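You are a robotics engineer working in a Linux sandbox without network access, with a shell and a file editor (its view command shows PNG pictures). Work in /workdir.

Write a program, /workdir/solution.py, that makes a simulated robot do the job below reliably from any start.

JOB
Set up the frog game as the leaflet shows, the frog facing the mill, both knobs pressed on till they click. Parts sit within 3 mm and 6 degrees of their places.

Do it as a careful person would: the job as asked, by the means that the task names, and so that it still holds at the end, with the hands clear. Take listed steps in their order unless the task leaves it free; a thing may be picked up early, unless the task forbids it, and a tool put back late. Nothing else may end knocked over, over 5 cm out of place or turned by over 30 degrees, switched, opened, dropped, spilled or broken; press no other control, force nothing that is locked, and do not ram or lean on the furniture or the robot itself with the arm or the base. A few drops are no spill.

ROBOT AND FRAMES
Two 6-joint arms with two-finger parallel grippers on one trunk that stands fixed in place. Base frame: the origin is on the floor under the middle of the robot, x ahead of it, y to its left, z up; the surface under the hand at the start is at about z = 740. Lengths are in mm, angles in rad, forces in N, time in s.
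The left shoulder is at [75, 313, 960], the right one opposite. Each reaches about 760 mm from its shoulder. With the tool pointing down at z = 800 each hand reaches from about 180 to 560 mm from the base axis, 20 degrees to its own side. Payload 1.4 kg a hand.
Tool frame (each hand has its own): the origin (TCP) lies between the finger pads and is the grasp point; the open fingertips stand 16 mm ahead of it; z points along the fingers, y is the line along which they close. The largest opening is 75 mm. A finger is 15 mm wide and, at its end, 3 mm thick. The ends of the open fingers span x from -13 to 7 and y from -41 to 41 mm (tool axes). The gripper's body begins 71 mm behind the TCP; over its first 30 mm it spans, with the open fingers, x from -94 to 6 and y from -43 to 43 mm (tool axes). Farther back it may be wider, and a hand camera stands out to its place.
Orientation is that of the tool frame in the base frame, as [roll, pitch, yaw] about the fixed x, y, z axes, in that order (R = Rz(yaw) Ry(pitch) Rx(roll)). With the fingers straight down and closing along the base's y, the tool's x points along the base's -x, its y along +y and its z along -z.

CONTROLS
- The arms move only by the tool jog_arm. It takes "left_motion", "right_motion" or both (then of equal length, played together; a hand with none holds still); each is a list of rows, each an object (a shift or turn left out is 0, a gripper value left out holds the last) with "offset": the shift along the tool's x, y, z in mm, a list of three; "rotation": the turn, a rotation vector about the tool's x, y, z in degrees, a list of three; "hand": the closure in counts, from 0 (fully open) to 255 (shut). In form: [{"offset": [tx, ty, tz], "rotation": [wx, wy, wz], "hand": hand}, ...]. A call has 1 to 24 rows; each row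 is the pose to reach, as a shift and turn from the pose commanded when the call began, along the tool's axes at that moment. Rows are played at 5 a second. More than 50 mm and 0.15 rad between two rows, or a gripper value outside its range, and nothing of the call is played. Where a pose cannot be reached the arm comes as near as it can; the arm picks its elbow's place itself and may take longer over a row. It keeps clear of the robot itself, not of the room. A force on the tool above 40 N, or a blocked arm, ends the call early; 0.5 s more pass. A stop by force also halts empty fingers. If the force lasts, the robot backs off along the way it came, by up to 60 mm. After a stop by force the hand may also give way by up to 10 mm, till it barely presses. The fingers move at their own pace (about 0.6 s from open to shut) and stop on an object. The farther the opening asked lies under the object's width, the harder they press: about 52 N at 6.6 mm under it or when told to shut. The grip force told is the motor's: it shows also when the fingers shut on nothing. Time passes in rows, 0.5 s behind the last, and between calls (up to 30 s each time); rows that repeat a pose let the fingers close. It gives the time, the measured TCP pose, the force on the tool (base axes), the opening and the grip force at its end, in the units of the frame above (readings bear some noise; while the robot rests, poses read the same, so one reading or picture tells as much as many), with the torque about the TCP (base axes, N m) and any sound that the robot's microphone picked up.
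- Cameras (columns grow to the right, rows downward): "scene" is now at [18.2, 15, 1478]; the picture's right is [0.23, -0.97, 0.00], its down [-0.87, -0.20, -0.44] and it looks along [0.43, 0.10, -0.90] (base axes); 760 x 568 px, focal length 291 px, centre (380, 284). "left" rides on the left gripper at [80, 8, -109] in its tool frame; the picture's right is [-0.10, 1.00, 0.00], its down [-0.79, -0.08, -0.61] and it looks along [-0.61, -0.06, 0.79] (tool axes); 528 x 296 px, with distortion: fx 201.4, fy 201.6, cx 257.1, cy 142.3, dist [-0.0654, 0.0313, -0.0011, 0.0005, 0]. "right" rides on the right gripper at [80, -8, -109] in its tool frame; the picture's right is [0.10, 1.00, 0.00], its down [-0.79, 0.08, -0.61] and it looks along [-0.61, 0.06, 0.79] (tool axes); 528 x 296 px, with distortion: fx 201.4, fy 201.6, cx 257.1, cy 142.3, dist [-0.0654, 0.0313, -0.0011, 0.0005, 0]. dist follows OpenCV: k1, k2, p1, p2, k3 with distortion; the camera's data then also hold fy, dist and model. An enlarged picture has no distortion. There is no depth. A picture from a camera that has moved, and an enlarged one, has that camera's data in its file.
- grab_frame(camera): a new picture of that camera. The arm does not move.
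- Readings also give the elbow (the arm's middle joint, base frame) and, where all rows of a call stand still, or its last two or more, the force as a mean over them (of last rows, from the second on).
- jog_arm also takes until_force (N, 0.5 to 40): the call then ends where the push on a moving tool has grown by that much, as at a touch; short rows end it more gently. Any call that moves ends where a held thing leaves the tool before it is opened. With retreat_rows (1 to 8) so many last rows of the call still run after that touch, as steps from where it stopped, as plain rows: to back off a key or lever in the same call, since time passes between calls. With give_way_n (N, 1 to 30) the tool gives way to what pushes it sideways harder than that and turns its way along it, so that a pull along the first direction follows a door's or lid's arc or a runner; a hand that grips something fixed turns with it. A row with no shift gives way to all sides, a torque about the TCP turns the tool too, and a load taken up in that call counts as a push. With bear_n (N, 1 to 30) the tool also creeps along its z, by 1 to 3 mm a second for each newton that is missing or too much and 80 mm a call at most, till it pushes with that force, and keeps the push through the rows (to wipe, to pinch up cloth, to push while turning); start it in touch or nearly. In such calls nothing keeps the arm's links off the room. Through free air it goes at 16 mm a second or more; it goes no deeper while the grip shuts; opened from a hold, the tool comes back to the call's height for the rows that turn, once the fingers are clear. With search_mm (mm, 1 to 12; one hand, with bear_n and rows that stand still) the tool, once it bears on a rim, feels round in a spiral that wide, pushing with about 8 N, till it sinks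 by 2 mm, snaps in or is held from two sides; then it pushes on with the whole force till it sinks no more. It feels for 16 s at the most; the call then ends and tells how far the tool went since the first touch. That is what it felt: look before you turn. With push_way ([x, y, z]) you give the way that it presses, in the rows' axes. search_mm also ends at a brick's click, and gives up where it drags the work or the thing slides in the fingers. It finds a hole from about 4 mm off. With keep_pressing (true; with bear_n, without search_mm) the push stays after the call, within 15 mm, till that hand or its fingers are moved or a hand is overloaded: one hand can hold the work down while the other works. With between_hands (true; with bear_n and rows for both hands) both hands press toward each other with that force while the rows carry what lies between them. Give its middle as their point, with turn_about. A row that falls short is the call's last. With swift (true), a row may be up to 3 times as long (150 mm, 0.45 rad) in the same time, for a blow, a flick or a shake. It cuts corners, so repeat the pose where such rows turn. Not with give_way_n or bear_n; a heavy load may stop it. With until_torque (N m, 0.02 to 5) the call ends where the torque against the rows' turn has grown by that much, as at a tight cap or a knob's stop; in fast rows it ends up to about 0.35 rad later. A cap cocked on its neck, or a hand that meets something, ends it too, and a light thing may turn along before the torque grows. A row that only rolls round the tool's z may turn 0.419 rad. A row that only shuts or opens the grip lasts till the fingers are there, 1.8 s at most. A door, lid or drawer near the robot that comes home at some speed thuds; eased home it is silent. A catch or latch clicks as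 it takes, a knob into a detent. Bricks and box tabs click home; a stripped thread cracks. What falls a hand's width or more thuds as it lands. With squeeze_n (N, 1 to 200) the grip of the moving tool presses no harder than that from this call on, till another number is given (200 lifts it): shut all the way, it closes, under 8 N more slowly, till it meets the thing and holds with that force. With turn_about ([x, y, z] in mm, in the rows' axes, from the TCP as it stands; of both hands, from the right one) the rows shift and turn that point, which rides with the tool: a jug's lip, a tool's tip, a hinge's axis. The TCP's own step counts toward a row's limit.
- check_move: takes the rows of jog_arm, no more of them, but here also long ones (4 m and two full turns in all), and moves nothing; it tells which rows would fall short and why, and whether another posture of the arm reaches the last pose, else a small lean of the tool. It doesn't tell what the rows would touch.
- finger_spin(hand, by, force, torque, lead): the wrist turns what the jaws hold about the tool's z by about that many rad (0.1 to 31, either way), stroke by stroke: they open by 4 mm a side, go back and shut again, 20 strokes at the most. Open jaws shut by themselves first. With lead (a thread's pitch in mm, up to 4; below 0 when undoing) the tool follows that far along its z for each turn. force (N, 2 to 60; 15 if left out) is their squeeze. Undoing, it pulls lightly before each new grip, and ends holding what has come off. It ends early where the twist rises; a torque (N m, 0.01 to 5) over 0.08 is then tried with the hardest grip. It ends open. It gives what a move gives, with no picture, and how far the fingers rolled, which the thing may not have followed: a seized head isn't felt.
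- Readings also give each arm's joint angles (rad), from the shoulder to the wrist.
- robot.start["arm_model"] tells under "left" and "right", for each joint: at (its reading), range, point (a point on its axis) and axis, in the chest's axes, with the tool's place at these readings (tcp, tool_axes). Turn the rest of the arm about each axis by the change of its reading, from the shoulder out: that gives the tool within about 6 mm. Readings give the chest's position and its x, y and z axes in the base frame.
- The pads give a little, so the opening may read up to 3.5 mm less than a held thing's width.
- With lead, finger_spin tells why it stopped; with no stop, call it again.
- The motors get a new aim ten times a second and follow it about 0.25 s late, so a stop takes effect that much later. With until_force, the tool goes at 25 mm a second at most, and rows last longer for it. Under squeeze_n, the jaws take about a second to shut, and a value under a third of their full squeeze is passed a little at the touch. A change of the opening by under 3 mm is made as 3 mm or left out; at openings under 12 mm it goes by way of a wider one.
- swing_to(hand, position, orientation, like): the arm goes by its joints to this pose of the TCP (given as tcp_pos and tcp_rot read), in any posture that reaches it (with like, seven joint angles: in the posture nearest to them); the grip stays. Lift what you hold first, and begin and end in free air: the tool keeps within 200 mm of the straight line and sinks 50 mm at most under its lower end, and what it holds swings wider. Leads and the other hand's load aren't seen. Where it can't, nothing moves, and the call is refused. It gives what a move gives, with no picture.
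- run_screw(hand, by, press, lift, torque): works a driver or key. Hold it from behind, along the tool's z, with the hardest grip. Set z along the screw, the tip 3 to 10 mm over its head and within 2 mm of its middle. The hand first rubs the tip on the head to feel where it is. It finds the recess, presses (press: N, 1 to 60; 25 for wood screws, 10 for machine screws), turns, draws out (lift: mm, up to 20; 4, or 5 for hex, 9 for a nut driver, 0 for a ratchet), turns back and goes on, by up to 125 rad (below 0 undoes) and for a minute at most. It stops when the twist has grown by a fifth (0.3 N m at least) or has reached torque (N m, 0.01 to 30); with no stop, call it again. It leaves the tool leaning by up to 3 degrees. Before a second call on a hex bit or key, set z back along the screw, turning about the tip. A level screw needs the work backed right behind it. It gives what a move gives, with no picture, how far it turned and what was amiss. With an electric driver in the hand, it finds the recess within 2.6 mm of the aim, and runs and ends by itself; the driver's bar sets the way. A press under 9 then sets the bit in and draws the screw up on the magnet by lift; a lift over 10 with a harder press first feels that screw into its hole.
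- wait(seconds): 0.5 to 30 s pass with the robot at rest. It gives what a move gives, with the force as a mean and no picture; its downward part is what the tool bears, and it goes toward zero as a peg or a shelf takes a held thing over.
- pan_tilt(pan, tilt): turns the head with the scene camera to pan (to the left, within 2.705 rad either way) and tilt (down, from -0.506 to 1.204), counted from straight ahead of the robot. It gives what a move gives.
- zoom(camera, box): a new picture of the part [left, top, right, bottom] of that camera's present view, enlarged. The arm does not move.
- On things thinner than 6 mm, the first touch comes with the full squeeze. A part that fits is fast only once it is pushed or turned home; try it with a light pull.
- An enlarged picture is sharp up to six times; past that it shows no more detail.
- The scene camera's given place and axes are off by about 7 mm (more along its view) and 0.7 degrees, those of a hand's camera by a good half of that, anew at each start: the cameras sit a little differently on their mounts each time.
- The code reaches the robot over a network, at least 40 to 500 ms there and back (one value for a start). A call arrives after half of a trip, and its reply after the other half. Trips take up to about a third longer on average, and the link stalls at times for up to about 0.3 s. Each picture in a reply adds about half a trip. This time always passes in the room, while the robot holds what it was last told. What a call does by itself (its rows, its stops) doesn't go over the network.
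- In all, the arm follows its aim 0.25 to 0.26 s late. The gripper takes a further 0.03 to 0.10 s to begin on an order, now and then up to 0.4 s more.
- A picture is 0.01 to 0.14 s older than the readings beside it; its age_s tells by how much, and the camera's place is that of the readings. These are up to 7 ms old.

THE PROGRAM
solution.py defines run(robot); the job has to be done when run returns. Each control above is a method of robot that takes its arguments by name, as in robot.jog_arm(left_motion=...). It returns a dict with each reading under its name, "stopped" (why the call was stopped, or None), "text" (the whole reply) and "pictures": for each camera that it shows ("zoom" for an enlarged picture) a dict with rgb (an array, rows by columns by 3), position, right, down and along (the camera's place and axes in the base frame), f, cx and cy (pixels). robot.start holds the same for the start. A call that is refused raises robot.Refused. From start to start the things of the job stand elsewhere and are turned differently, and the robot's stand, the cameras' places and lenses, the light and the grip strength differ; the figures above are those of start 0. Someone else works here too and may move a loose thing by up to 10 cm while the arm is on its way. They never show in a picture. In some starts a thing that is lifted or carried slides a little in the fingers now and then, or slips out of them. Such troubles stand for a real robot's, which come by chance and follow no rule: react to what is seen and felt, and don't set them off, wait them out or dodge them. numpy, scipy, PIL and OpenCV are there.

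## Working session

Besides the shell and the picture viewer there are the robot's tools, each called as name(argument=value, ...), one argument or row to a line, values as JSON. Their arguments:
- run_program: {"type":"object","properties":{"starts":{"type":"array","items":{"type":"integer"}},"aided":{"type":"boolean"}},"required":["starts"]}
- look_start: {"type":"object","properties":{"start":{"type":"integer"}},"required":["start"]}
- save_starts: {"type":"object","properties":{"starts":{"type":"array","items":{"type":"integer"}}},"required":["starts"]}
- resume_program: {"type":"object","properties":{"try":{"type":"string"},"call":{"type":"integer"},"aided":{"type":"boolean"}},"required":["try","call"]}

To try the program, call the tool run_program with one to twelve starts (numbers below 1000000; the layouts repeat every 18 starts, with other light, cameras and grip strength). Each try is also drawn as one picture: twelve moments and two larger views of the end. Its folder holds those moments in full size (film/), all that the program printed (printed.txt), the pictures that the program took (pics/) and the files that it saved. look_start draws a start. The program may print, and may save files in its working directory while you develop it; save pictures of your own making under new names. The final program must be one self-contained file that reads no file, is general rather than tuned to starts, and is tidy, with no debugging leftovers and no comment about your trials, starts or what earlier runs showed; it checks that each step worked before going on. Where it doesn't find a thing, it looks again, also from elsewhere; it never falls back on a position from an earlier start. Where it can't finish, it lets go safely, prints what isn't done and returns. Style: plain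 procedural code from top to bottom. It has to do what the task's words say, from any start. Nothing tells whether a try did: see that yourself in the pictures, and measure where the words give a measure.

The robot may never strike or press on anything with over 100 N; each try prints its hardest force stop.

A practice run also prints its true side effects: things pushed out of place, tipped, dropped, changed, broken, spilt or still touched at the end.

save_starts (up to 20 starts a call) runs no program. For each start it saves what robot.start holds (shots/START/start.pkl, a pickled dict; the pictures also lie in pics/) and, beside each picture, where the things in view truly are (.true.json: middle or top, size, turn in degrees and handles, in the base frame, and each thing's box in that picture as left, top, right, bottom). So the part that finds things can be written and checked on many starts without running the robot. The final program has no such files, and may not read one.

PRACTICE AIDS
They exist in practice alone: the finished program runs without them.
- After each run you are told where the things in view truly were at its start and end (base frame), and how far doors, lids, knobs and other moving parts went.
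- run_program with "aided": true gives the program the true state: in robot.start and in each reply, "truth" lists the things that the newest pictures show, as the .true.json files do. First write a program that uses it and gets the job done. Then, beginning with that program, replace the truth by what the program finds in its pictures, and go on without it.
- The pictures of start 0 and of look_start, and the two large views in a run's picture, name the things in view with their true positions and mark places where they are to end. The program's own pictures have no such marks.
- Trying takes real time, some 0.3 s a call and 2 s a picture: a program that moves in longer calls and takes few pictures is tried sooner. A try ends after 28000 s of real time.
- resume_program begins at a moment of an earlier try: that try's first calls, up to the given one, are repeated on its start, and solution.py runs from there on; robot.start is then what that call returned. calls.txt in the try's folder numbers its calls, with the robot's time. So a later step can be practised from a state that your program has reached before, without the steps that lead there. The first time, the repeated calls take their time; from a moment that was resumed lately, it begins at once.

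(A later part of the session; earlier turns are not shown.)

```bash
cd /workdir; cat src/z_run.py src/i_handle.py
```

```text
# ---------------------------------------------------------------- the job

TRIES_FOR_A_STEP = 7


def spots_to_leave(part):
    """Lists of poses in which a held part may be left, the best list first."""
    if "panel" in part["name"] and "rack" in WORLD:
        turns = np.array([0, np.pi]) + (part["name"] == "back panel") * np.pi / 2
        slots = [WORLD["rack"] @ pose((0, y, SLOT_FLOOR)) for y in SLOTS]
        yield [slot @ pose(rotation=rot_z(angle)) for slot in slots for angle in turns
               if all(np.linalg.norm((other["pose"] - slot)[:3, 3]) > 30 for other in known_parts(part))]
    spots, rests = free_spots(part), part["kind"]["rests"]
    for some in (rests[:1], rests[1:]):
        yield [shifted(stance, spot) for spot in spots for stance in stances_of(part["kind"], some)]
    as_held = shifted(part["pose"], -np.r_[part["pose"][:2, 3], corners_of(part)[:, 2].min()])
    for height in (0, 8, 20):
        yield [shifted(stance, spot + height * Z) for spot in spots for stance in stances_of(part["kind"], [as_held])]


def put_down(hand):
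    """Leaves the held part in the rack or on a free spot of the table, upright if the hold allows."""
    part = ARMS[hand]["part"]
    lift = np.clip(TABLE + (135 if "panel" in part["name"] else 70) - corners_of(part)[:, 2].min(), 20, 100)
    move(hand, [shifted(tool_at(hand), lift * Z)], 6)
    end = next(filter(None, (landing(hand, frames, 30) for frames in spots_to_leave(part))), None)
    if not end:
        raise Setback("there is no place to put the %s down" % part["name"])
    set_down(hand, end, False)


def lower_in_place(hand):
    """The last way to get rid of the held part: lowers it onto whatever is below."""
    arm = ARMS[hand]
    part, opening = arm["part"], min(WIDEST, arm["width"] + 15)
    points = np.vstack([apply(part["pose"], part["kind"]["points"]), apply(tool_at(hand), hand_points(hand, opening))])
    depth = next(depth for depth in range(0, 1000, 2) if clearance(points - (depth + 2) * Z, obstacles(part)) < 1)
    move(hand, [shifted(tool_at(hand), -depth * Z)], 6)
    let_go(hand, {"opening": opening, "exit": 60 * Z})
    part["pose"] = None


def recover():
    """After a setback: puts down what a hand holds, and takes both hands out of the way."""
    hands = sorted(SIDES, key=lambda hand: bool(ARMS[hand]["part"] or ARMS[hand]["leaving"]))
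    for get_rid in (put_down, put_down, put_down, lower_in_place, lower_in_place):
        for hand in hands:
            arm = ARMS[hand]
            try:
                if arm["part"] and holds_something(hand):
                    get_rid(hand)
                elif arm["part"]:
                    arm["part"]["pose"] = None
                    arm.update(part=None, leaving={"opening": 10, "exit": 50 * Z})
                if arm["leaving"]:
                    back_off(hand)
                park(hand)
            except Exception as setback:
                log("SETBACK in recovery", setback, "" if isinstance(setback, Setback) else traceback.format_exc()[-600:])
                print("While clearing the hands:", setback)


def next_step(tries):
    """The next thing to do, as a name, a function and its arguments; None if there is nothing more that can be done."""
    steps = [("survey", survey, ())] * ("board" not in WORLD)
    steps += [("learn " + hand, learn_arm, (hand,)) for hand, arm in ARMS.items() if len(arm["sightings"]) < 4]
    if not steps:
        look_over()
        to_fill = [("%s at %s" % (name, place[:2, 3]), work_on, (name, place)) for name, place in open_places()]
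        steps += [("search", search, ())] * (bool(missing_parts()) and tries.get("search", 0) < TRIES_FOR_A_STEP)
        if to_fill and tries.get(to_fill[0][0], 0) < TRIES_FOR_A_STEP:
            steps += [("pull", fetch_board, ())] * bool(WORLD["board"][0, 3] > WORK_X + 25) + to_fill
        elif not board_is_home():
            steps += [("push", push_board, ())]
    return steps[0] if steps and tries.get(steps[0][0], 0) < TRIES_FOR_A_STEP else None


def set_up_game():
    tries, setbacks = {}, 0
    while setbacks < 25 and not any(arm["part"] for arm in ARMS.values()):
        try:
            step = next_step(tries)
            if not step:
                return
            name, work, arguments = step
            tries[name] = tries.get(name, 0) + 1
            log("STEP", name, tries[name])
            work(*arguments)
        except Exception as setback:
            log("SETBACK", setback, "" if isinstance(setback, Setback) else traceback.format_exc()[-600:])
            print("Setback:", setback)
            setbacks += 1
            recover()
        checkpoint()


def main(robot):
    get_ready(robot)
    set_up_game()
    undone = ["a %s is not in its place" % name for name, _ in open_places()]
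    undone += ["a knob has not clicked" for part in PARTS if part["name"] == "knob" and part["place"] is not None and not part["clicked"]]
    undone += ["the board is not back where it lay"] * ("board" in WORLD and not board_is_home())
    print("Not done: " + "; ".join(undone) if undone else "The frog game is set up.")

# ---------------------------------------------------------------- taking parts and putting them down

def holds_something(hand):
    arm = ARMS[hand]
    return arm["opening"] > max(2, arm["width"] - 25)


def measure_hold(hand, watched=True):
    """Finds out from pictures how the part sits in the hand: about as before, or clearly otherwise after a slip."""
    arm = ARMS[hand]
    part = arm["part"]
    if not holds_something(hand):
        raise Setback("the %s is not in the hand" % part["name"])
    views = [hand_view(hand, corners_of(part))] + (watched and watchers_views(corners_of(part)) or [scene_view(corners_of(part))])
    tool, wobble = tool_at(hand), 2.5 if part["name"] in ("frog", "knob", "wheel") else 0.3 if "panel" in part["name"] else 0.7
    spreads = [spread_of((1.3 * size, 1, 1.3 * size), (wobble, max(wobble, 1.5 * size), wobble), tool) for size in (1, 3, 10)]
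    frame, share = fit_part(part, tool @ arm["hold"], views, spreads, tool[:3, 3])
    log("hold", twist_between(arm["hold"], inverse(tool) @ frame) * [1, 1, 1, 57, 57, 57])
    if share < 0.4:
        raise Setback("the %s does not sit in the hand as it should" % part["name"])
    arm["hold"], part["pose"] = inverse(tool) @ frame, frame


def lift_for(hand, frame):
    """How far the held part has to rise from this pose to be clear of all around it."""
    part = ARMS[hand]["part"]
    points, bodies = apply(frame, part["kind"]["points"]), obstacles(part)
    return next((lift for lift in range(40, 110, 10) if clearance(points + lift * Z, bodies) > 9), 110)


def come_to(part, plan):
    """Brings the open hand to its hold on the part, looking twice on the way whether the part is still there."""
    hand, start = plan["hand"], plan["ends"][0]
    grip = start["frame"] @ plan["hold"]
    travel(hand, shifted(grip, start["exit"]), start["opening"])
    for left, step, within in ((0.4, 14, 2), (0, 8, 1.6)):
        view = hand_view(hand, corners_of(part))
        spreads = [spread_of((shift, shift, rise), (tilt, tilt, shift)) for shift, rise, tilt in ((2.5, 1.2, 0.4), (7, 3, 2))]
        seen, share = fit_part(part, part["pose"], [view], spreads)
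        if share > 0.45 and np.linalg.norm((seen - part["pose"])[:3, 3]) < 8:
            grip, part["pose"] = seen @ inverse(part["pose"]) @ grip, seen
        elif left or cover(view, part, part["pose"])[1] > 0.4:
            part.update(pose=None, place=None)
            raise Setback("the %s is no longer where it was seen" % part["name"])
        ARMS[hand]["leaving"] = start
        move(hand, [shifted(grip, left * start["exit"])], step)
        settle(hand, shifted(grip, left * start["exit"]), within)
    return grip


def take(part, plan):
    hand, grip = plan["hand"], come_to(part, plan)
    arm, resting = ARMS[hand], part["pose"]
    # The shutting fingers centre the part and turn it flat; in their own plane it stays where it is.
    miss = twist_between(np.eye(4), inverse(tool_at(hand)) @ grip) * (1, 0, 1, 0, 1, 0)
    part["tried"].append((hand, plan["hold"]))
    set_fingers(hand, 0)
    log("grasp", arm["opening"], plan["width"])
    if abs(arm["opening"] - plan["width"] + 1) > 5:
        part["unsure"] = True
        raise Setback("the fingers did not get the %s as planned" % part["name"])
    part["place"] = None
    arm.update(part=part, hold=motion(miss, np.zeros(3)) @ inverse(plan["hold"]), width=plan["width"], leaving=None)
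    move(hand, [shifted(grip, 12 * Z), shifted(grip, lift_for(hand, resting) * Z)], 8)
    measure_hold(hand, False)


def tool_for(hand, frame):
    return frame @ inverse(ARMS[hand]["hold"])


def bring(hand, frame, points, within=1.0):
    """Takes the held part straight to a pose and lets it rest there, with these points of it that near to their places."""
    move(hand, [tool_for(hand, frame)], 8)
    settle(hand, tool_for(hand, frame), within, apply(ARMS[hand]["hold"], points), 5)


def lead(hand, steps, point=ORIGIN, pace=3.0):
    """Leads the held part through pairs of a pose and the force with which a point of it is to push."""
    play({hand: paced(hand, [pushing(hand, tool_for(hand, frame), force, apply(frame, point)) for frame, force in steps], pace)})


def let_go(hand, end):
    """Eases the hand, opens it and takes it away from the part."""
    arm = ARMS[hand]
    tool = tool_at(hand)
    play({hand: paced(hand, [pushing(hand, tool)], 4)})
    arm.update(part=None, leaving=end)
    back_off(hand)


def back_off(hand):
    end, tool = ARMS[hand]["leaving"], tool_at(hand)
    set_fingers(hand, end["opening"])
    near = paced(hand, straight(hand, [shifted(tool, 0.3 * end["exit"])], tool), 7)
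    play({hand: near + straight(hand, [shifted(tool, end["exit"])], shifted(tool, 0.3 * end["exit"]))})
    ARMS[hand]["leaving"] = None


def set_down(hand, end, sure=True):
    """Leaves the held part on the table, or a panel in its rack."""
    part, frame = ARMS[hand]["part"], end["frame"]
    racked = "panel" in part["name"] and frame[2, 2] > 0.9
    travel(hand, tool_for(hand, shifted(frame, (45 if racked else 30) * Z)))
    if sure or racked:
        measure_hold(hand, False)
    if racked:
        across = WORLD["rack"][:3, 1]
        ARMS[hand].update(end=end, rise=30)
        enter(hand, shifted(frame, 27 * Z), shifted(frame, 12 * Z), ORIGIN, [shift * across for shift in (0, 2, -2, 4, -4)])
    else:
        bring(hand, shifted(frame, 5 * Z), part["kind"]["hull"]["corners"], 2)
    lead(hand, [(shifted(frame, -Z), -1.5 * Z)])
    let_go(hand, end)
    part["pose"] = frame


# ---------------------------------------------------------------- fitting parts into the game

def hover(hand, frame):
    """Carries the part to a pose near its place, sends the other hand to watch it, and looks at both."""
    arm = ARMS[hand]
    travel(hand, tool_for(hand, frame))
    tools = [tool_for(hand, shifted(arm["end"]["frame"], share * arm["rise"] * Z)) for share in (0.6, 0)]
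    scenes = [(tool @ arm["hold"], view_from(hand, tool), joints_at(hand, tool)) for tool in tools]
    watch(OTHER[hand], arm["part"], scenes, [joints_at(hand, shifted(tools[1], arm["end"]["exit"]))])
    settle(hand, tool_for(hand, frame), 2.5)
    look_again(hand)


def look_again(hand):
    before = WORLD["board"]
    if not sight_board(hand):
        follow_board()
    if np.linalg.norm((WORLD["board"] - before)[:3, 3]) > 3:
        raise Setback("the board has moved")
    measure_hold(hand)


def poise(hand, frame, points, within=1.0):
    """Lets the held part rest at a pose, and checks by sight that it has not slid in the fingers meanwhile."""
    arm = ARMS[hand]
    for _ in range(4):
        if not landing(hand, [arm["end"]["frame"]], arm["rise"], False):
            raise Setback("the %s sits askew in the hand" % arm["part"]["name"])
        bring(hand, frame, points, within)
        before = apply(arm["hold"], points)
        measure_hold(hand)
        if np.linalg.norm(apply(arm["hold"], points) - before, axis=1).max() < 1.3 * within:
            return


def miss_of(hand, frame, point=ORIGIN):
    """Where a point of the held part is, counted from where this pose of the part has it."""
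    return apply(ARMS[hand]["part"]["pose"], point) - apply(frame, point)


def tilted(rim, foot, corner, shares, back=0.0, depth=0.0, twist=0.0):
    """A part's pose over its socket with one corner of its foot lowest, that far back from the socket's corner and that deep."""
    slopes = np.multiply(shares, 0.05 + 1.4 / np.array(foot[1])) * corner
    return rim @ pose(np.r_[-back * corner, -depth]) @ motion((0, 0, 0, -slopes[1], slopes[0], twist), np.r_[corner * foot[0], 0])


def best_corners(hand, rim):
    """The foot's corners, the one first at which the arm has the most room to tilt the part."""
    arm = ARMS[hand]
    points, bodies, options = hand_points(hand, arm["opening"]), obstacles(arm["part"]), []
    for corner in np.array([(1, 1), (-1, -1), (1, -1), (-1, 1)]):
        tools = [tool_for(hand, tilted(rim, arm["part"]["kind"]["foot"], corner, 1, 3, depth)) for depth in (5, -14)]
        options.append((min(clearance(apply(tools[0], points), bodies, 10), reach(hand, np.array(tools))[1].min() / 3), corner))
    options.sort(key=lambda option: -option[0])
    log("corners", options)
    return [corner for room, corner in options if room > min(3, options[0][0] - 0.1)]


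def without_lift(hand, force, point):
    """The force, with as much more downward push as keeps the soft arm from rising at this point."""
    rates = joint_rates(hand, ARMS[hand]["joints"])
    rates = rates[:3] + np.cross(rates[3:].T, point - tool_at(hand)[:3, 3]).T
    give = rates / STIFFNESS @ rates[2]
    return force - max(0, give @ force) / give[2] * Z


def sink(hand, target, step, force, wiggle):
    """Lets the held part down to its place in steps, so that it never pushes hard; returns how far above it it rests."""
    height, stuck = miss_of(hand, target)[2], 0
    while stuck < 2 and (height > 0.8 or stuck == 0):
        frame = shifted(target, max(0, height - step) * Z)
        twists = (wiggle, -wiggle, 0) if stuck else (0,)
        lead(hand, [(frame @ pose(rotation=rot_z(twist)), -force * (1 + stuck) * Z) for twist in twists], pace=4)
        before, height = height, miss_of(hand, target)[2]
        log("sink", miss_of(hand, target), np.degrees(twist_between(target, ARMS[hand]["part"]["pose"])[3:]), ARMS[hand]["force"])
        stuck = stuck + 1 if before - height < 1.2 or height < 0.8 else 0
    lead(hand, [(shifted(target, max(0, height) * Z), -0.7 * Z)])
    measure_hold(hand)
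    log("rests", miss_of(hand, target), np.degrees(twist_between(target, ARMS[hand]["part"]["pose"])[3:]))
    return miss_of(hand, target)[2]


def into_socket(hand, target):
    """Dips one corner of the foot into the socket, slides it against both walls there, and rights the part as it sinks."""
    foot = ARMS[hand]["part"]["kind"]["foot"]
    rim = shifted(target, (WORLD["board"][2, 3] - target[2, 3]) * Z)
    corners = best_corners(hand, rim)
    dip = min((0.05 + 1.4 / size) * (size - 2.5) for size in foot[1])
    hover(hand, tilted(rim, foot, corners[0], 1, 3, -14))
    for corner in (corners * 4)[:4]:
        point, walls, away = np.r_[corner * foot[0], 0], rim[:3, :2] * corner, -0.025 * corner[0] * corner[1]
        poise(hand, tilted(rim, foot, corner, 1, 3, -4), [point, -point])
        log("dip", corner, miss_of(hand, rim, point))
        for deeper in (0, 1.5, 3):
            if miss_of(hand, rim, point)[2] > 1.2 - dip:
                lead(hand, [(tilted(rim, foot, corner, 1, 3, dip + deeper), -0.8 * Z)])
                log("dipped", miss_of(hand, rim, point))
        # Each step: the shares of the tilt, how much deeper, the twist, and the pushes toward both walls and down.
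        into_corner = [(1, 0, 0, 0, 0, 0.8), (1, 0, 0, 2.6, 0.5, 0.8), (1, 0, 0, 0.8, 2.6, 0.8), (1, 0.5, 0, 2.4, 0.8, 1.2), (1, 2, 0, 0.8, 0.8, 2)]
        along_wall = [((1, 0), 0, away, 0.3, 0.7, 1), ((1, 0), 1, away, 0.3, 0.3, 1.5), ((1, 0), 1, -away, 1.5, 0.3, 1.5), ((1, 0), 2, 0, 0.7, 0, 2)]
        for steps in (into_corner, along_wall):
            depth = max(dip - 1, -miss_of(hand, rim, point)[2])
            if steps is into_corner or depth < dip + 2.5 or foot[1][1] < 2 * foot[0][1]:
                lead(hand, [(tilted(rim, foot, corner, shares, 0, depth + deeper, twist),
                             without_lift(hand, walls @ push - down * Z, apply(rim, point)))
                            for shares, deeper, twist, *push, down in steps], point)
                log("slid", miss_of(hand, rim, point), np.degrees(twist_between(rim, ARMS[hand]["part"]["pose"])[3:]))
        if sink(hand, target, 3.5, 2.5, 0.03) < 3:
            return
        lead(hand, [(ARMS[hand]["part"]["pose"], 0 * Z), (shifted(rim, 8 * Z), 0 * Z)], pace=5)
        look_again(hand)
    raise Setback("the %s does not go into its socket" % ARMS[hand]["part"]["name"])


def enter(hand, above, below, point, nudges):
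    """Lowers the held part lightly from one pose to another till a point of it gets there, if need be a little aside."""
    for nudge in nudges:
        poise(hand, shifted(above, nudge), [point], 0.9)
        log("above", nudge, miss_of(hand, above, point))
        lead(hand, [(shifted(below, nudge), -0.5 * Z)], point, 2.0)
        log("below", miss_of(hand, below, point))
        measure_hold(hand)
        log("below", miss_of(hand, below, point))
        miss = miss_of(hand, below, point)
        if miss[2] < 0.45 * (apply(above, point) - apply(below, point))[2] and np.linalg.norm(miss[:2]) < 4:
            return
        lead(hand, [(shifted(above, nudge), 0 * Z)])
        look_again(hand)
    raise Setback("the %s does not go in" % ARMS[hand]["part"]["name"])


def rest_on(hand, target, step, force, within):
    if sink(hand, target, step, force, 0.01) > within:
        raise Setback("the %s does not go all the way down" % ARMS[hand]["part"]["name"])


def into_forks(hand, target):
    hover(hand, shifted(target, 34 * Z))
    poise(hand, shifted(target, 28 * Z), [ORIGIN], 0.9)
    across = WORLD["board"][:3, 1]
    enter(hand, shifted(target, 18 * Z), shifted(target, 7 * Z), ORIGIN, [0 * across, 0 * across, 1.5 * across, -1.5 * across])
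    rest_on(hand, target, 4, 1, 3.5)


def into_grooves(hand, target):
    """Sets a panel's ends into their posts' grooves, one after the other, and lets it down."""
    back = ARMS[hand]["part"]["name"] == "back panel"
    end = 135 * Y * np.sign(tool_for(hand, np.eye(4))[1, 0]) * -1 if back else 95 * X
    along = target[:3, :3] @ unit(end)
    across, tops = np.cross(Z, along), np.array([TALL, TALL if back else SHORT]) - POST_DEPTH

    def held(first, second, shift):
        slope = (second - first) / (2 * np.linalg.norm(end))
        return motion(np.r_[first * Z + shift * along, slope * across], apply(target, end)) @ target

    high = max(tops[0] + 3, tops[1] + 17)
    hover(hand, held(tops[0] + 15, high + 12, -2))
    enter(hand, held(tops[0] + 3, high, -2), held(tops[0] - 6, high - 9, -2), end,
          [0 * across, 0 * across, 1.5 * across, -1.5 * across, -1.5 * along])
    low = min(tops[0] - 8, tops[1] + 3)
    move(hand, [tool_for(hand, held(low + 2, tops[1] + 5, 0))], 5)
    look_again(hand)
    enter(hand, held(low, tops[1] + 3, 0.8), held(low - 5, tops[1] - 6, 0.8), -end,
          [0 * along, 1.2 * along, along + 1.5 * across, along - 1.5 * across, 2.5 * along])
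    rest_on(hand, target, 10, 1.5, 7)


def press_home(hand, seat):
    """Presses the held knob down ever harder till it clicks; returns whether it did."""
    WORLD["heard"] = ""
    for force in (4, 10, 15, 20, 25, 30, 34):
        try:
            lead(hand, [(seat, -force * Z)], pace=2.5)
        except Setback:
            break
        log("press", force, miss_of(hand, seat), np.degrees(twist_between(seat, ARMS[hand]["part"]["pose"])[3:]), ARMS[hand]["force"])
        if WORLD["heard"] or np.linalg.norm(miss_of(hand, seat)) > 6 + force:
            break
    lead(hand, [(seat, -3 * Z), (seat, -Z)], pace=2.5)
    return "snap" in WORLD["heard"] or "click" in WORLD["heard"]


def onto_peg(hand, target):
    """Sets the knob on its post's peg and presses it home. Once it is down it is not lifted: it would take the post along."""
    knob = ARMS[hand]["part"]
    hover(hand, shifted(target, 24 * Z))
    post = min((part for part in PARTS if part["name"] == "tall post" and part["place"] is not None),
               key=lambda part: np.linalg.norm(part["pose"][:3, 3] - target[:3, 3]))
    top = apply(post["pose"], box((-12, 12), (-12, 12), (TALL - 35, TALL + 10)))
    views = watchers_views(top) + [hand_view(hand, top)]
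    seen, share = fit_part(post, post["pose"], views, [spread_of(1.5, 0.7)], target[:3, 3])
    log("peg", apply(seen, TALL * Z) - target[:3, 3])
    seat = shifted(target, apply(seen, TALL * Z) - target[:3, 3]) if share > 0.5 else target
    enter(hand, shifted(seat, 12 * Z), shifted(seat, 2 * Z), ORIGIN, [ORIGIN, ORIGIN] + [1.2 * way for way in (X, Y, -X, -Y)])
    for _ in range(2):
        if not knob["clicked"]:
            knob["clicked"] = press_home(hand, seat)
    if not knob["clicked"]:
        measure_hold(hand)
        if np.linalg.norm(miss_of(hand, seat)) > 4:
            raise Setback("the knob does not go onto its peg")


FITTINGS = {"wheel": (into_forks, 38), "back panel": (into_grooves, 108), "side panel": (into_grooves, 102), "knob": (onto_peg, 25)}


def choose_part(name, place):
    """The loose part for a place, freshly measured: one that was handled before, else the nearest."""
    parts = [part for part in known_parts() if part["name"] == name and part["place"] is None]
    if not parts:
        raise Setback("no %s is to be seen" % name)
    part = min(parts, key=lambda part: (not part["chosen"], np.linalg.norm(part["pose"][:3, 3] - (WORLD["board"] @ place)[:3, 3])))
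    part["chosen"] = True
    if part["unsure"]:
        inspect(part)
    elif not look_closer(part):
        part["pose"] = None
    if part["pose"] is None:
        raise Setback("the %s is no longer where it was seen" % name)
    return part


def work_on(name, place):
    """One move toward filling a place of the game: a part goes into it, or is set down where it can be taken better."""
    fitting, rise = FITTINGS.get(name, (into_socket, 35))
    part = choose_part(name, place)
    if part["place"] is not None:
        return
    plan = plan_move(part, WORLD["board"] @ place, rise)
    if not plan:
        part["unsure"] = True
        raise Setback("there is no way to take the %s to its place" % name)
    hand = plan["hand"]
    log("PLAN", name, hand, plan["cost"], plan["final"], plan["width"], plan["hold"][:3, 3], plan["hold"][:3, 2] * 10, [e["opening"] for e in plan["ends"]])
    take(part, plan)
    end = landing(hand, [plan["ends"][1]["frame"]], rise if plan["final"] else 30)
    if not end:
        raise Setback("the %s sits askew in the hand" % name)
    if plan["final"]:
        ARMS[hand].update(end=end, rise=rise)
        fitting(hand, end["frame"])
        let_go(hand, landing(hand, [end["frame"]], 0, False) or end)
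        part.update(pose=end["frame"], place=place)
    else:
        set_down(hand, end)
        part["tried"].pop()
    park(hand)
    follow_board()
    if ARMS[OTHER[hand]]["watching"]:
        sight_board(OTHER[hand])
    if not look_closer(part):
        part.update(pose=None, place=None)
    log("DONE", name, part["place"] is not None, part["pose"] is not None)
    park(OTHER[hand])


def fetch_board():
    """Sets aside the parts that lie where the board is to slide, and draws it near."""
    length = WORLD["board"][0, 3] - WORK_X
    swept = (solid([box((-BOARD_HALF[0] - length - 25, BOARD_HALF[0]), (-BOARD_HALF[1] - 5, BOARD_HALF[1] + 5), (-40, 40))], 60), WORLD["board"])
    for part in known_parts():
        if part["place"] is None and clearance(apply(part["pose"], part["kind"]["points"]), [swept], 25, 0) < 10:
            plan = plan_aside(part, [swept])
            if not plan:
                raise Setback("the %s is in the board's way and cannot be moved" % part["name"])
            log("ASIDE", part["name"], plan["ends"][1]["frame"][:3, 3])
            take(part, plan)
            set_down(plan["hand"], plan["ends"][1])
            part["tried"].pop()
            park(plan["hand"])
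    pull_board()
```

```bash
cd /workdir; cat src/g_plan.py
```

```text
# ---------------------------------------------------------------- planning

UNSEEN = (solid([box((200, 900), (-600, 600), (TABLE, TABLE + 115))], 60), np.eye(4))
# How far a way rises after its start and before its goal, and how far it is drawn in there.
DETOURS = [(0, 0, 0), (50, 0, 0), (0, 50, 0), (50, 50, 0), (110, 0, 0), (0, 110, 0), (110, 110, 0), (60, 60, 90), (180, 180, 0),
           (130, 130, 160), (260, 260, 60)]


def obstacles(but=None):
    bodies = [(part["kind"]["hull"], part["pose"]) for part in known_parts(but)] + furniture() + [ROBOT_PLATE]
    if "board" in WORLD:
        unseen = {part["name"] for part in missing_parts()} - {but and but["name"]}
        bodies += [(KINDS[name]["hull"], WORLD["board"] @ place) for name, place in open_places() if name in unseen]
    if "leaflet" in WORLD:
        bodies.append((WORLD["leaflet"], np.eye(4)))
    return bodies if "board" in WORLD else bodies + [UNSEEN]


def clearance(points, bodies, enough=25.0, floor=TABLE):
    """About how far the points stay from the bodies and the table; more than enough is not told."""
    low, high = points.min(axis=0), points.max(axis=0)
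    least = min(enough, low[2] - floor)
    for shape, frame in bodies:
        middle, half = apply(frame, shape["middle"]), np.abs(frame[:3, :3]) @ shape["half"] + max(least, 0)
        if (middle - half < high).all() and (middle + half > low).all():
            near = points[(np.abs(points - middle) < half).all(axis=1)]
            if len(near):
                least = min(least, -depth_in(shape, apply(inverse(frame), near)).max())
    return least


def raised(hand, joints, rise, inward):
    """The joint readings with the tool this much higher and, if it is far out, drawn in."""
    tool = arm_chain(hand, joints)[1]
    out = (tool[:3, 3] - shoulder(hand)) * (1, 1, 0)
    joints = joints_for(hand, shifted(tool, rise * Z - np.clip(np.linalg.norm(out) - 400, 0, inward) * unit(out)))[0]
    return np.clip(joints, JOINT_LOW + [0.05, 0.05, 0.55, 0.05, 0.05, 0.05], JOINT_HIGH - 0.05)


def route(hand, goal, opening):
    """Joint readings along a free way to the goal, for the arm and what it holds; None if there is no such way."""
    arm, other = ARMS[hand], ARMS[OTHER[hand]]
    points = hand_points(hand, opening)
    if arm["part"]:
        points = np.vstack([points, apply(arm["hold"], arm["part"]["kind"]["points"])])
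    bodies = obstacles(arm["part"]) + arm_bodies(OTHER[hand], other["joints"], other["opening"])
    beside = spine(OTHER[hand], other["joints"])

    def room_at(joints):
        tool = tool_at(hand, joints)
        return tool[:3, 3], min(clearance(apply(tool, points), bodies), elbow_room(spine(hand, joints), beside))

    start, best = arm["joints"], (-0.7, None)
    ends = [room_at(start), room_at(goal)]
    for up, down, inward in DETOURS if ends[1][1] > -1 else []:
        way = [raised(hand, start, up, inward)] * (up > 0) + [raised(hand, goal, down, inward)] * (down > 0) + [goal]
        worst = 0.0
        for a, b in zip([start] + way, way):
            for joints in np.linspace(a, b, 2 + int(np.abs(b - a) @ [30, 25, 20, 12, 10, 7]))[1:]:
                if worst > best[0]:
                    position, room = room_at(joints)
                    wanted = min(25, *(there + 0.15 * np.linalg.norm(position - end) - 2 for end, there in ends))
                    worst = min(worst, (room - wanted) / max(wanted, 1.5))
        best = max(best, (worst, way), key=lambda option: option[0])
        if worst == 0:
            break
    return best[1]


def travel(hand, tool, opening=None):
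    arm = ARMS[hand]
    if opening is not None and abs(opening - arm["opening"]) > 3:
        set_fingers(hand, opening)
    way = route(hand, joints_at(hand, tool), arm["opening"])
    if not way and ARMS[OTHER[hand]]["watching"] and not arm["watching"]:
        park(OTHER[hand])
        way = route(hand, joints_at(hand, tool), arm["opening"])
    if not way:
        raise Setback("the %s arm has no free way" % hand)
    arm.update(sag=np.zeros(6), watching=False)
    play({hand: paced(hand, way, 30 if arm["part"] else 40)})
    miss = np.linalg.norm(tool_at(hand)[:3, 3] - tool[:3, 3])
    if miss > 9: log("travel miss", hand, tool_at(hand)[:3, 3] - tool[:3, 3], tool[:3, 3])
    if miss > 25:
        hold_still(hand)
        raise Setback("the %s arm fell short" % hand)


def park(hand):
    tool = upright_tool((250, 520 * SIDES[hand], 985), 0.3 * SIDES[hand], 0.1)
    if np.linalg.norm(tool_at(hand)[:3, 3] - tool[:3, 3]) > 40:
        travel(hand, tool)


def insight(view, part, frame, others):
    """How closely a camera would fix the part's pose: the inverse of its twist's covariance."""
    others = [body for body in others if body[0] is not HAND_CAMERAS.get(view["camera"])]
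    points, normals, _ = seen_edges(view, bodies_of(part, frame), 0, others, 120)
    rates = np.einsum("pk,pkj->pj", normals, pixel_rates(view, points, frame[:3, 3]))
    return rates.T @ rates / 4


def view_from(hand, tool):
    return dict(ARMS[hand]["mount"], pose=tool @ ARMS[hand]["mount"]["pose"], camera=hand)


def lookouts(hand, spot):
    """The tool poses within the arm's reach from which its camera looks at a spot past the fingers."""
    tools = []
    for bearing, slope, aside in box(*map(np.radians, (np.arange(0, 360, 20), (15, 28, 42), (-25, 0, 25)))):
        tool = upright_tool(spot, bearing + aside, 1.19 - slope)
        sight = rot_z(bearing) @ rot_y(slope) @ X
        tools += [shifted(tool, -distance * sight - tool[:3, :3] @ LENS) for distance in (240, 320, 420)]
    tools = np.array(tools)
    return tools[(reach(hand, tools)[1] > 15) & (tools[:, 0, 3] > 190)]


def watch(hand, part, scenes, postures=()):
    """Sends the hand to where its camera adds most to what is seen of the part.

    Each scene is a pose of the part, the view that there already is of it, and the other arm's joint readings then.
    The hand keeps clear of the other arm as it is now, in these scenes, and in the further postures.
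    """
    other, things, hull = OTHER[hand], obstacles(part), part["kind"]["hull"]
    postures = [ARMS[other]["joints"], *postures, *(joints for _, _, joints in scenes)]
    beside = np.vstack([spine(other, joints) for joints in postures])
    keep_off = [body for joints in postures for body in arm_bodies(other, joints, WIDEST)]
    keep_off += [(hull, part["pose"])] + [(hull, frame) for frame, _, _ in scenes]
    hiding = [things + arm_bodies(other, joints, ARMS[other]["opening"]) for _, _, joints in scenes]
    known = [np.linalg.inv(spread_of(3, 3) ** 2) + insight(view, part, frame, bodies) for (frame, view, _), bodies in zip(scenes, hiding)]
    scale = np.r_[np.ones(3), 0.5 * hull["radius"] ** 2 * np.array([1, 1, len(part["kind"]["twins"]) < 24])]
    options = []
    for tool in lookouts(hand, apply(scenes[0][0], hull["middle"])):
        joints = reach(hand, tool)[0]
        points, own = apply(tool, hand_points(hand, WIDEST)), arm_bodies(hand, joints, WIDEST)
        links = np.vstack([apply(frame, outer_points(shape)) for shape, frame in own[-2:]])
        room = min(clearance(points, things, 30) + 20, clearance(points, keep_off, 70), clearance(links, keep_off, 40) + 30,
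                   elbow_room(spine(hand, joints), beside) + 5)
        if room > 42:
            doubts = [np.linalg.inv(before + insight(view_from(hand, tool), part, frame, bodies + own))
                      for before, (frame, _, _), bodies in zip(known, scenes, hiding)]
            options.append((np.mean([np.sqrt(np.diag(doubt) @ scale) for doubt in doubts]) - room / 200, tool))
    for cost, tool in sorted(options, key=lambda option: option[0])[:4]:
        if route(hand, joints_at(hand, tool), WIDEST):
            log("watch", hand, len(options), cost, tool[:3, 3] - scenes[0][0][:3, 3], tool[:3, 2] * 10)
            travel(hand, tool, WIDEST)
            ARMS[hand]["watching"] = sight_board(hand)
            if ARMS[hand]["watching"]:
                return


def inspect(part):
    """Measures a part's pose with a hand's camera as well as the scene camera."""
    hand = "left" if part["pose"][1, 3] > 0 else "right"
    watch(hand, part, [(part["pose"], WORLD["overview"], ARMS[OTHER[hand]]["joints"])])
    if not (look_closer(part) and look_closer(part)):
        part.update(pose=None, place=None)
    park(hand)


def search():
    """Looks for missing parts in any position, and from elsewhere: with the arms moved, and through the hands' cameras."""
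    manners = ("upright", "lying", "leaning")
    find_parts(scene_view(None), manners[2:])
    for hand, side in SIDES.items():
        for x, y, yaw in ((330, 60, -0.3), (400, 300, 0.2), (520, 130, -0.9), (500, 380, -0.9), (330, 330, -1.7), (330, 420, 1.0)):
            if missing_parts():
                travel(hand, upright_tool((x, side * y, 960), side * yaw, 0.15), WIDEST)
                find_parts(hand_view(hand), manners)
                find_parts(scene_view(None), manners)
        park(hand)


def holds_of(kind):
    """All ways to hold a part of this kind: the tool's poses in its frame, the widths, and how much each is disliked."""
    holds = [(upright_tool(point, np.arctan2(-line[0], line[1]) + flip, lean) @ pose(-PAD - shallow * Z), width, dislike + shallow / 6)
             for point, line, width, dislike in kind["grips"] for flip in (0, np.pi) for shallow in (0, 7)
             for lean in np.radians(np.arange(-130, 131, 6))]
    tools, widths, dislikes = map(np.array, zip(*holds))
    return {"tools": tools, "widths": widths, "dislikes": dislikes}


def station(part, holds, frame, rise, slack_needed, skews=(0,), room=2.5):
    """A pose at which the part may be taken or left, with a cost for each hand, hold and twin from reach alone.

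    With skews (degrees) the fingers may also come askew and turn the part as they shut.
    """
    middle = apply(frame, part["kind"]["hull"]["middle"])
    frames = np.array([motion((0, 0, 0, 0, 0, np.radians(skew)), middle) @ frame @ twin for skew in skews for twin in part["kind"]["twins"]])
    tools = frames[None] @ holds["tools"][:, None]
    lowest = np.array([[7, 0, 16, 1], [-3.5, 0, 16, 1], [105, 0, -119, 1], [90, 0, -104, 1], [-96, 0, -68, 1]])
    able = (tools[..., 2, 2] < -0.1) & (np.abs(tools[..., 2, 1]) < 0.6) & ((tools[..., 2, :] @ lowest.T).min(axis=-1) > TABLE + room - 1)
    lean = np.arcsin(np.clip(-tools[able][:, 2, 0], -1, 1))
    askew = np.repeat(np.abs(skews), len(part["kind"]["twins"]))[np.nonzero(able)[1]]
    costs = np.full((2,) + able.shape, np.inf)
    for side, hand in enumerate(SIDES):
        joints, slack = reach(hand, tools[able])
        slack = np.minimum(slack, reach(hand, pose(rise * Z) @ tools[able])[1])
        cost = (np.maximum(45 - slack, 0) / 24) ** 2 + ((lean - 0.2) / 0.6) ** 2 + (joints[:, 4] / 1.2) ** 2 + (joints[:, 5] / 2.5) ** 2
        costs[side][able] = np.where(slack > slack_needed, cost + askew / 6 + (askew / 14) ** 2, np.inf)
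    return {"part": part, "holds": holds, "frame": frame, "frames": frames, "costs": costs, "least": costs.min(axis=2),
            "bodies": obstacles(part), "exits": {}, "room": room}


def way_out(hand, place, tool, width):
    """The best way for the open hand to and from a hold at a station: (cost, opening, that way's shift)."""
    own = [(place["part"]["kind"]["hull"], place["frame"])]
    best = (np.inf, None, None)
    for margin, dislike in ((22, 0.0), (12, 0.8)):
        opening = min(WIDEST, width + margin)
        points = apply(tool, hand_points(hand, opening))
        at_hold = clearance(points, place["bodies"], 12)
        if at_hold < place["room"] or clearance(points, own, 4, 0) < 1:
            continue
        for upward, length in ((0.4, 75), (0.0, 75), (1.0, 60), (0.2, 40)):
            way, room = length * unit(upward * Z - (1 - upward) * tool[:3, 2]), at_hold
            if dislike + 15 / length + ((12 - room) / 4) ** 2 >= best[0] or reach(hand, shifted(tool, way))[1] < 4:
                continue
            for share in (0.15, 0.35, 0.6, 1):
                if room >= place["room"]:
                    room = min(room, clearance(points + share * way, place["bodies"], 12))
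                    room *= clearance(points + share * way, own, 4, 0) >= 1
            if room >= place["room"]:
                best = min(best, (dislike + 15 / length + ((12 - room) / 4) ** 2, opening, way), key=lambda option: option[0])
    return best


def checked(place, side, hold):
    """Whether the cheapest twin's cost for this hand and hold already counts the room; if not, it does from now on."""
    twin, holds = place["costs"][side, hold].argmin(), place["holds"]
    if (side, hold, twin) in place["exits"]:
        return True
    found = way_out(list(SIDES)[side], place, place["frames"][twin] @ holds["tools"][hold], holds["widths"][hold])
    place["exits"][side, hold, twin] = found
    place["costs"][side, hold, twin] += found[0]
    place["least"][side, hold] = place["costs"][side, hold].min()
    return False


def cheapest(places):
    """The cost, hand and hold that serve all these stations best, as far as is known."""
    totals = sum(place["least"] for place in places) + places[0]["holds"]["dislikes"]
    side, hold = np.unravel_index(totals.argmin(), totals.shape)
    return totals[side, hold], side, hold


def best_move(places, limit=np.inf):
    """The cheapest hand and hold with room at all these stations, or None if that would cost more than the limit."""
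    while True:
        cost, side, hold = cheapest(places)
        if not cost < limit:
            return None
        if all(checked(place, side, hold) for place in places):
            break
    holds, ends = places[0]["holds"], []
    for place in places:
        twin = place["costs"][side, hold].argmin()
        _, opening, way = place["exits"][side, hold, twin]
        ends.append({"frame": place["frames"][twin], "opening": opening, "exit": way})
    return {"cost": cost, "hand": list(SIDES)[side], "hold": holds["tools"][hold], "width": holds["widths"][hold], "ends": ends}


def free_spots(part, avoid=()):
    """A few spots on the table, apart from each other, with the most room for the part and a hand."""
    bodies = obstacles(part) + list(avoid)
    ring = lathe([(part["kind"]["hull"]["half"][:2].max(), z) for z in (5, 25)] + [(1, 15)], sides=10)
    options = []
    for spot in box(np.arange(260, 621, 30), np.arange(-510, 511, 30), [TABLE]):
        distance = min(np.linalg.norm((spot - shoulder(hand))[:2]) for hand in SIDES)
        room = clearance(ring + spot, bodies, 70, 0)
        if room > 18:
            options.append((room - abs(distance - 380) / 4 - np.linalg.norm(spot - part["pose"][:3, 3]) / 25, spot))
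    spots = []
    for _, spot in sorted(options, key=lambda option: -option[0]):
        if len(spots) < 5 and all(np.linalg.norm(spot - other) > 100 for other in spots):
            spots.append(spot)
    return spots


def table_stations(part, holds, spots, rests):
    return [station(part, holds, shifted(stance, spot), 30, 15) for spot in spots for stance in stances_of(part["kind"], rests)]


def pick_station(part, holds):
    """The station at which a part is taken; holds like those that have let it down before cost more."""
    round_or_racked = part["name"] == "knob" or "panel" in part["name"]
    place = station(part, holds, part["pose"], 30, 5, (0,) if round_or_racked else np.arange(-25, 26, 5))
    for hand, hold in part["tried"]:
        alike = np.einsum("hij,tij->ht", holds["tools"][:, :3, :3], (part["kind"]["twins"] @ hold)[:, :3, :3]).max(axis=1) > 2.85
        for key in ("costs", "least"):
            place[key][list(SIDES).index(hand), alike] += 1.5
    return place


def plan_move(part, target, rise):
    """The part's next move: to its target, or, where no good hold serves both ends, to a free spot on the table."""
    holds = holds_of(part["kind"])
    start, end = pick_station(part, holds), station(part, holds, target, rise, 14)
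    direct = best_move([start, end])
    limit = direct["cost"] - 4 if direct else np.inf
    if limit > 2 and "panel" not in part["name"]:
        spots, rests, best = free_spots(part), part["kind"]["rests"], None
        stops = table_stations(part, holds, spots, rests[:1])
        for bound, stop in sorted(((cheapest([start, s])[0] + cheapest([s, end])[0], s) for s in stops), key=lambda option: option[0]):
            first = best_move([start, stop], limit - cheapest([stop, end])[0]) if bound < limit else None
            second = first and best_move([stop, end], limit - first["cost"])
            if second:
                best, limit = first, first["cost"] + second["cost"]
        if not best and not direct:
            useful = [stop for stop in stops if cheapest([stop, end])[0] < np.inf]
            for stop in table_stations(part, holds, spots[:2], rests) if useful else []:
                onward = min(cheapest([stop, other])[0] for other in useful)
                first = best_move([start, stop], limit - onward) if onward < limit else None
                if first:
                    best, limit = first, first["cost"] + onward
        if best:
            return dict(best, final=False)
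    return direct and dict(direct, final=True)


def plan_aside(part, avoid):
    """A move of the part to a free spot on the table, clear of the bodies to avoid."""
    holds = holds_of(part["kind"])
    start, best = pick_station(part, holds), None
    rest = shifted(part["pose"], -np.r_[part["pose"][:2, 3], corners_of(part)[:, 2].min()])
    for stop in table_stations(part, holds, free_spots(part, avoid), [rest]):
        best = best_move([start, stop], best["cost"] - 0.3 if best else np.inf) or best
    return best and dict(best, final=False)


def landing(hand, frames, rise, twins=True):
    """The best way to leave the held part at one of these poses, as it now sits in the hand; None if there is none."""
    arm, best = ARMS[hand], None
    holds = {"tools": inverse(arm["hold"])[None], "widths": [arm["width"]], "dislikes": np.zeros(1)}
    for frame in frames:
        place = station(arm["part"], holds, frame, rise, 4, room=0.2)
        place["costs"][list(SIDES).index(OTHER[hand])] = place["least"][list(SIDES).index(OTHER[hand])] = np.inf
        if not twins:
            place["costs"][..., 1:] = np.inf
            place["least"] = place["costs"][..., 0].copy()
        best = best_move([place], best["cost"] if best else np.inf) or best
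    return best and best["ends"][0]
```

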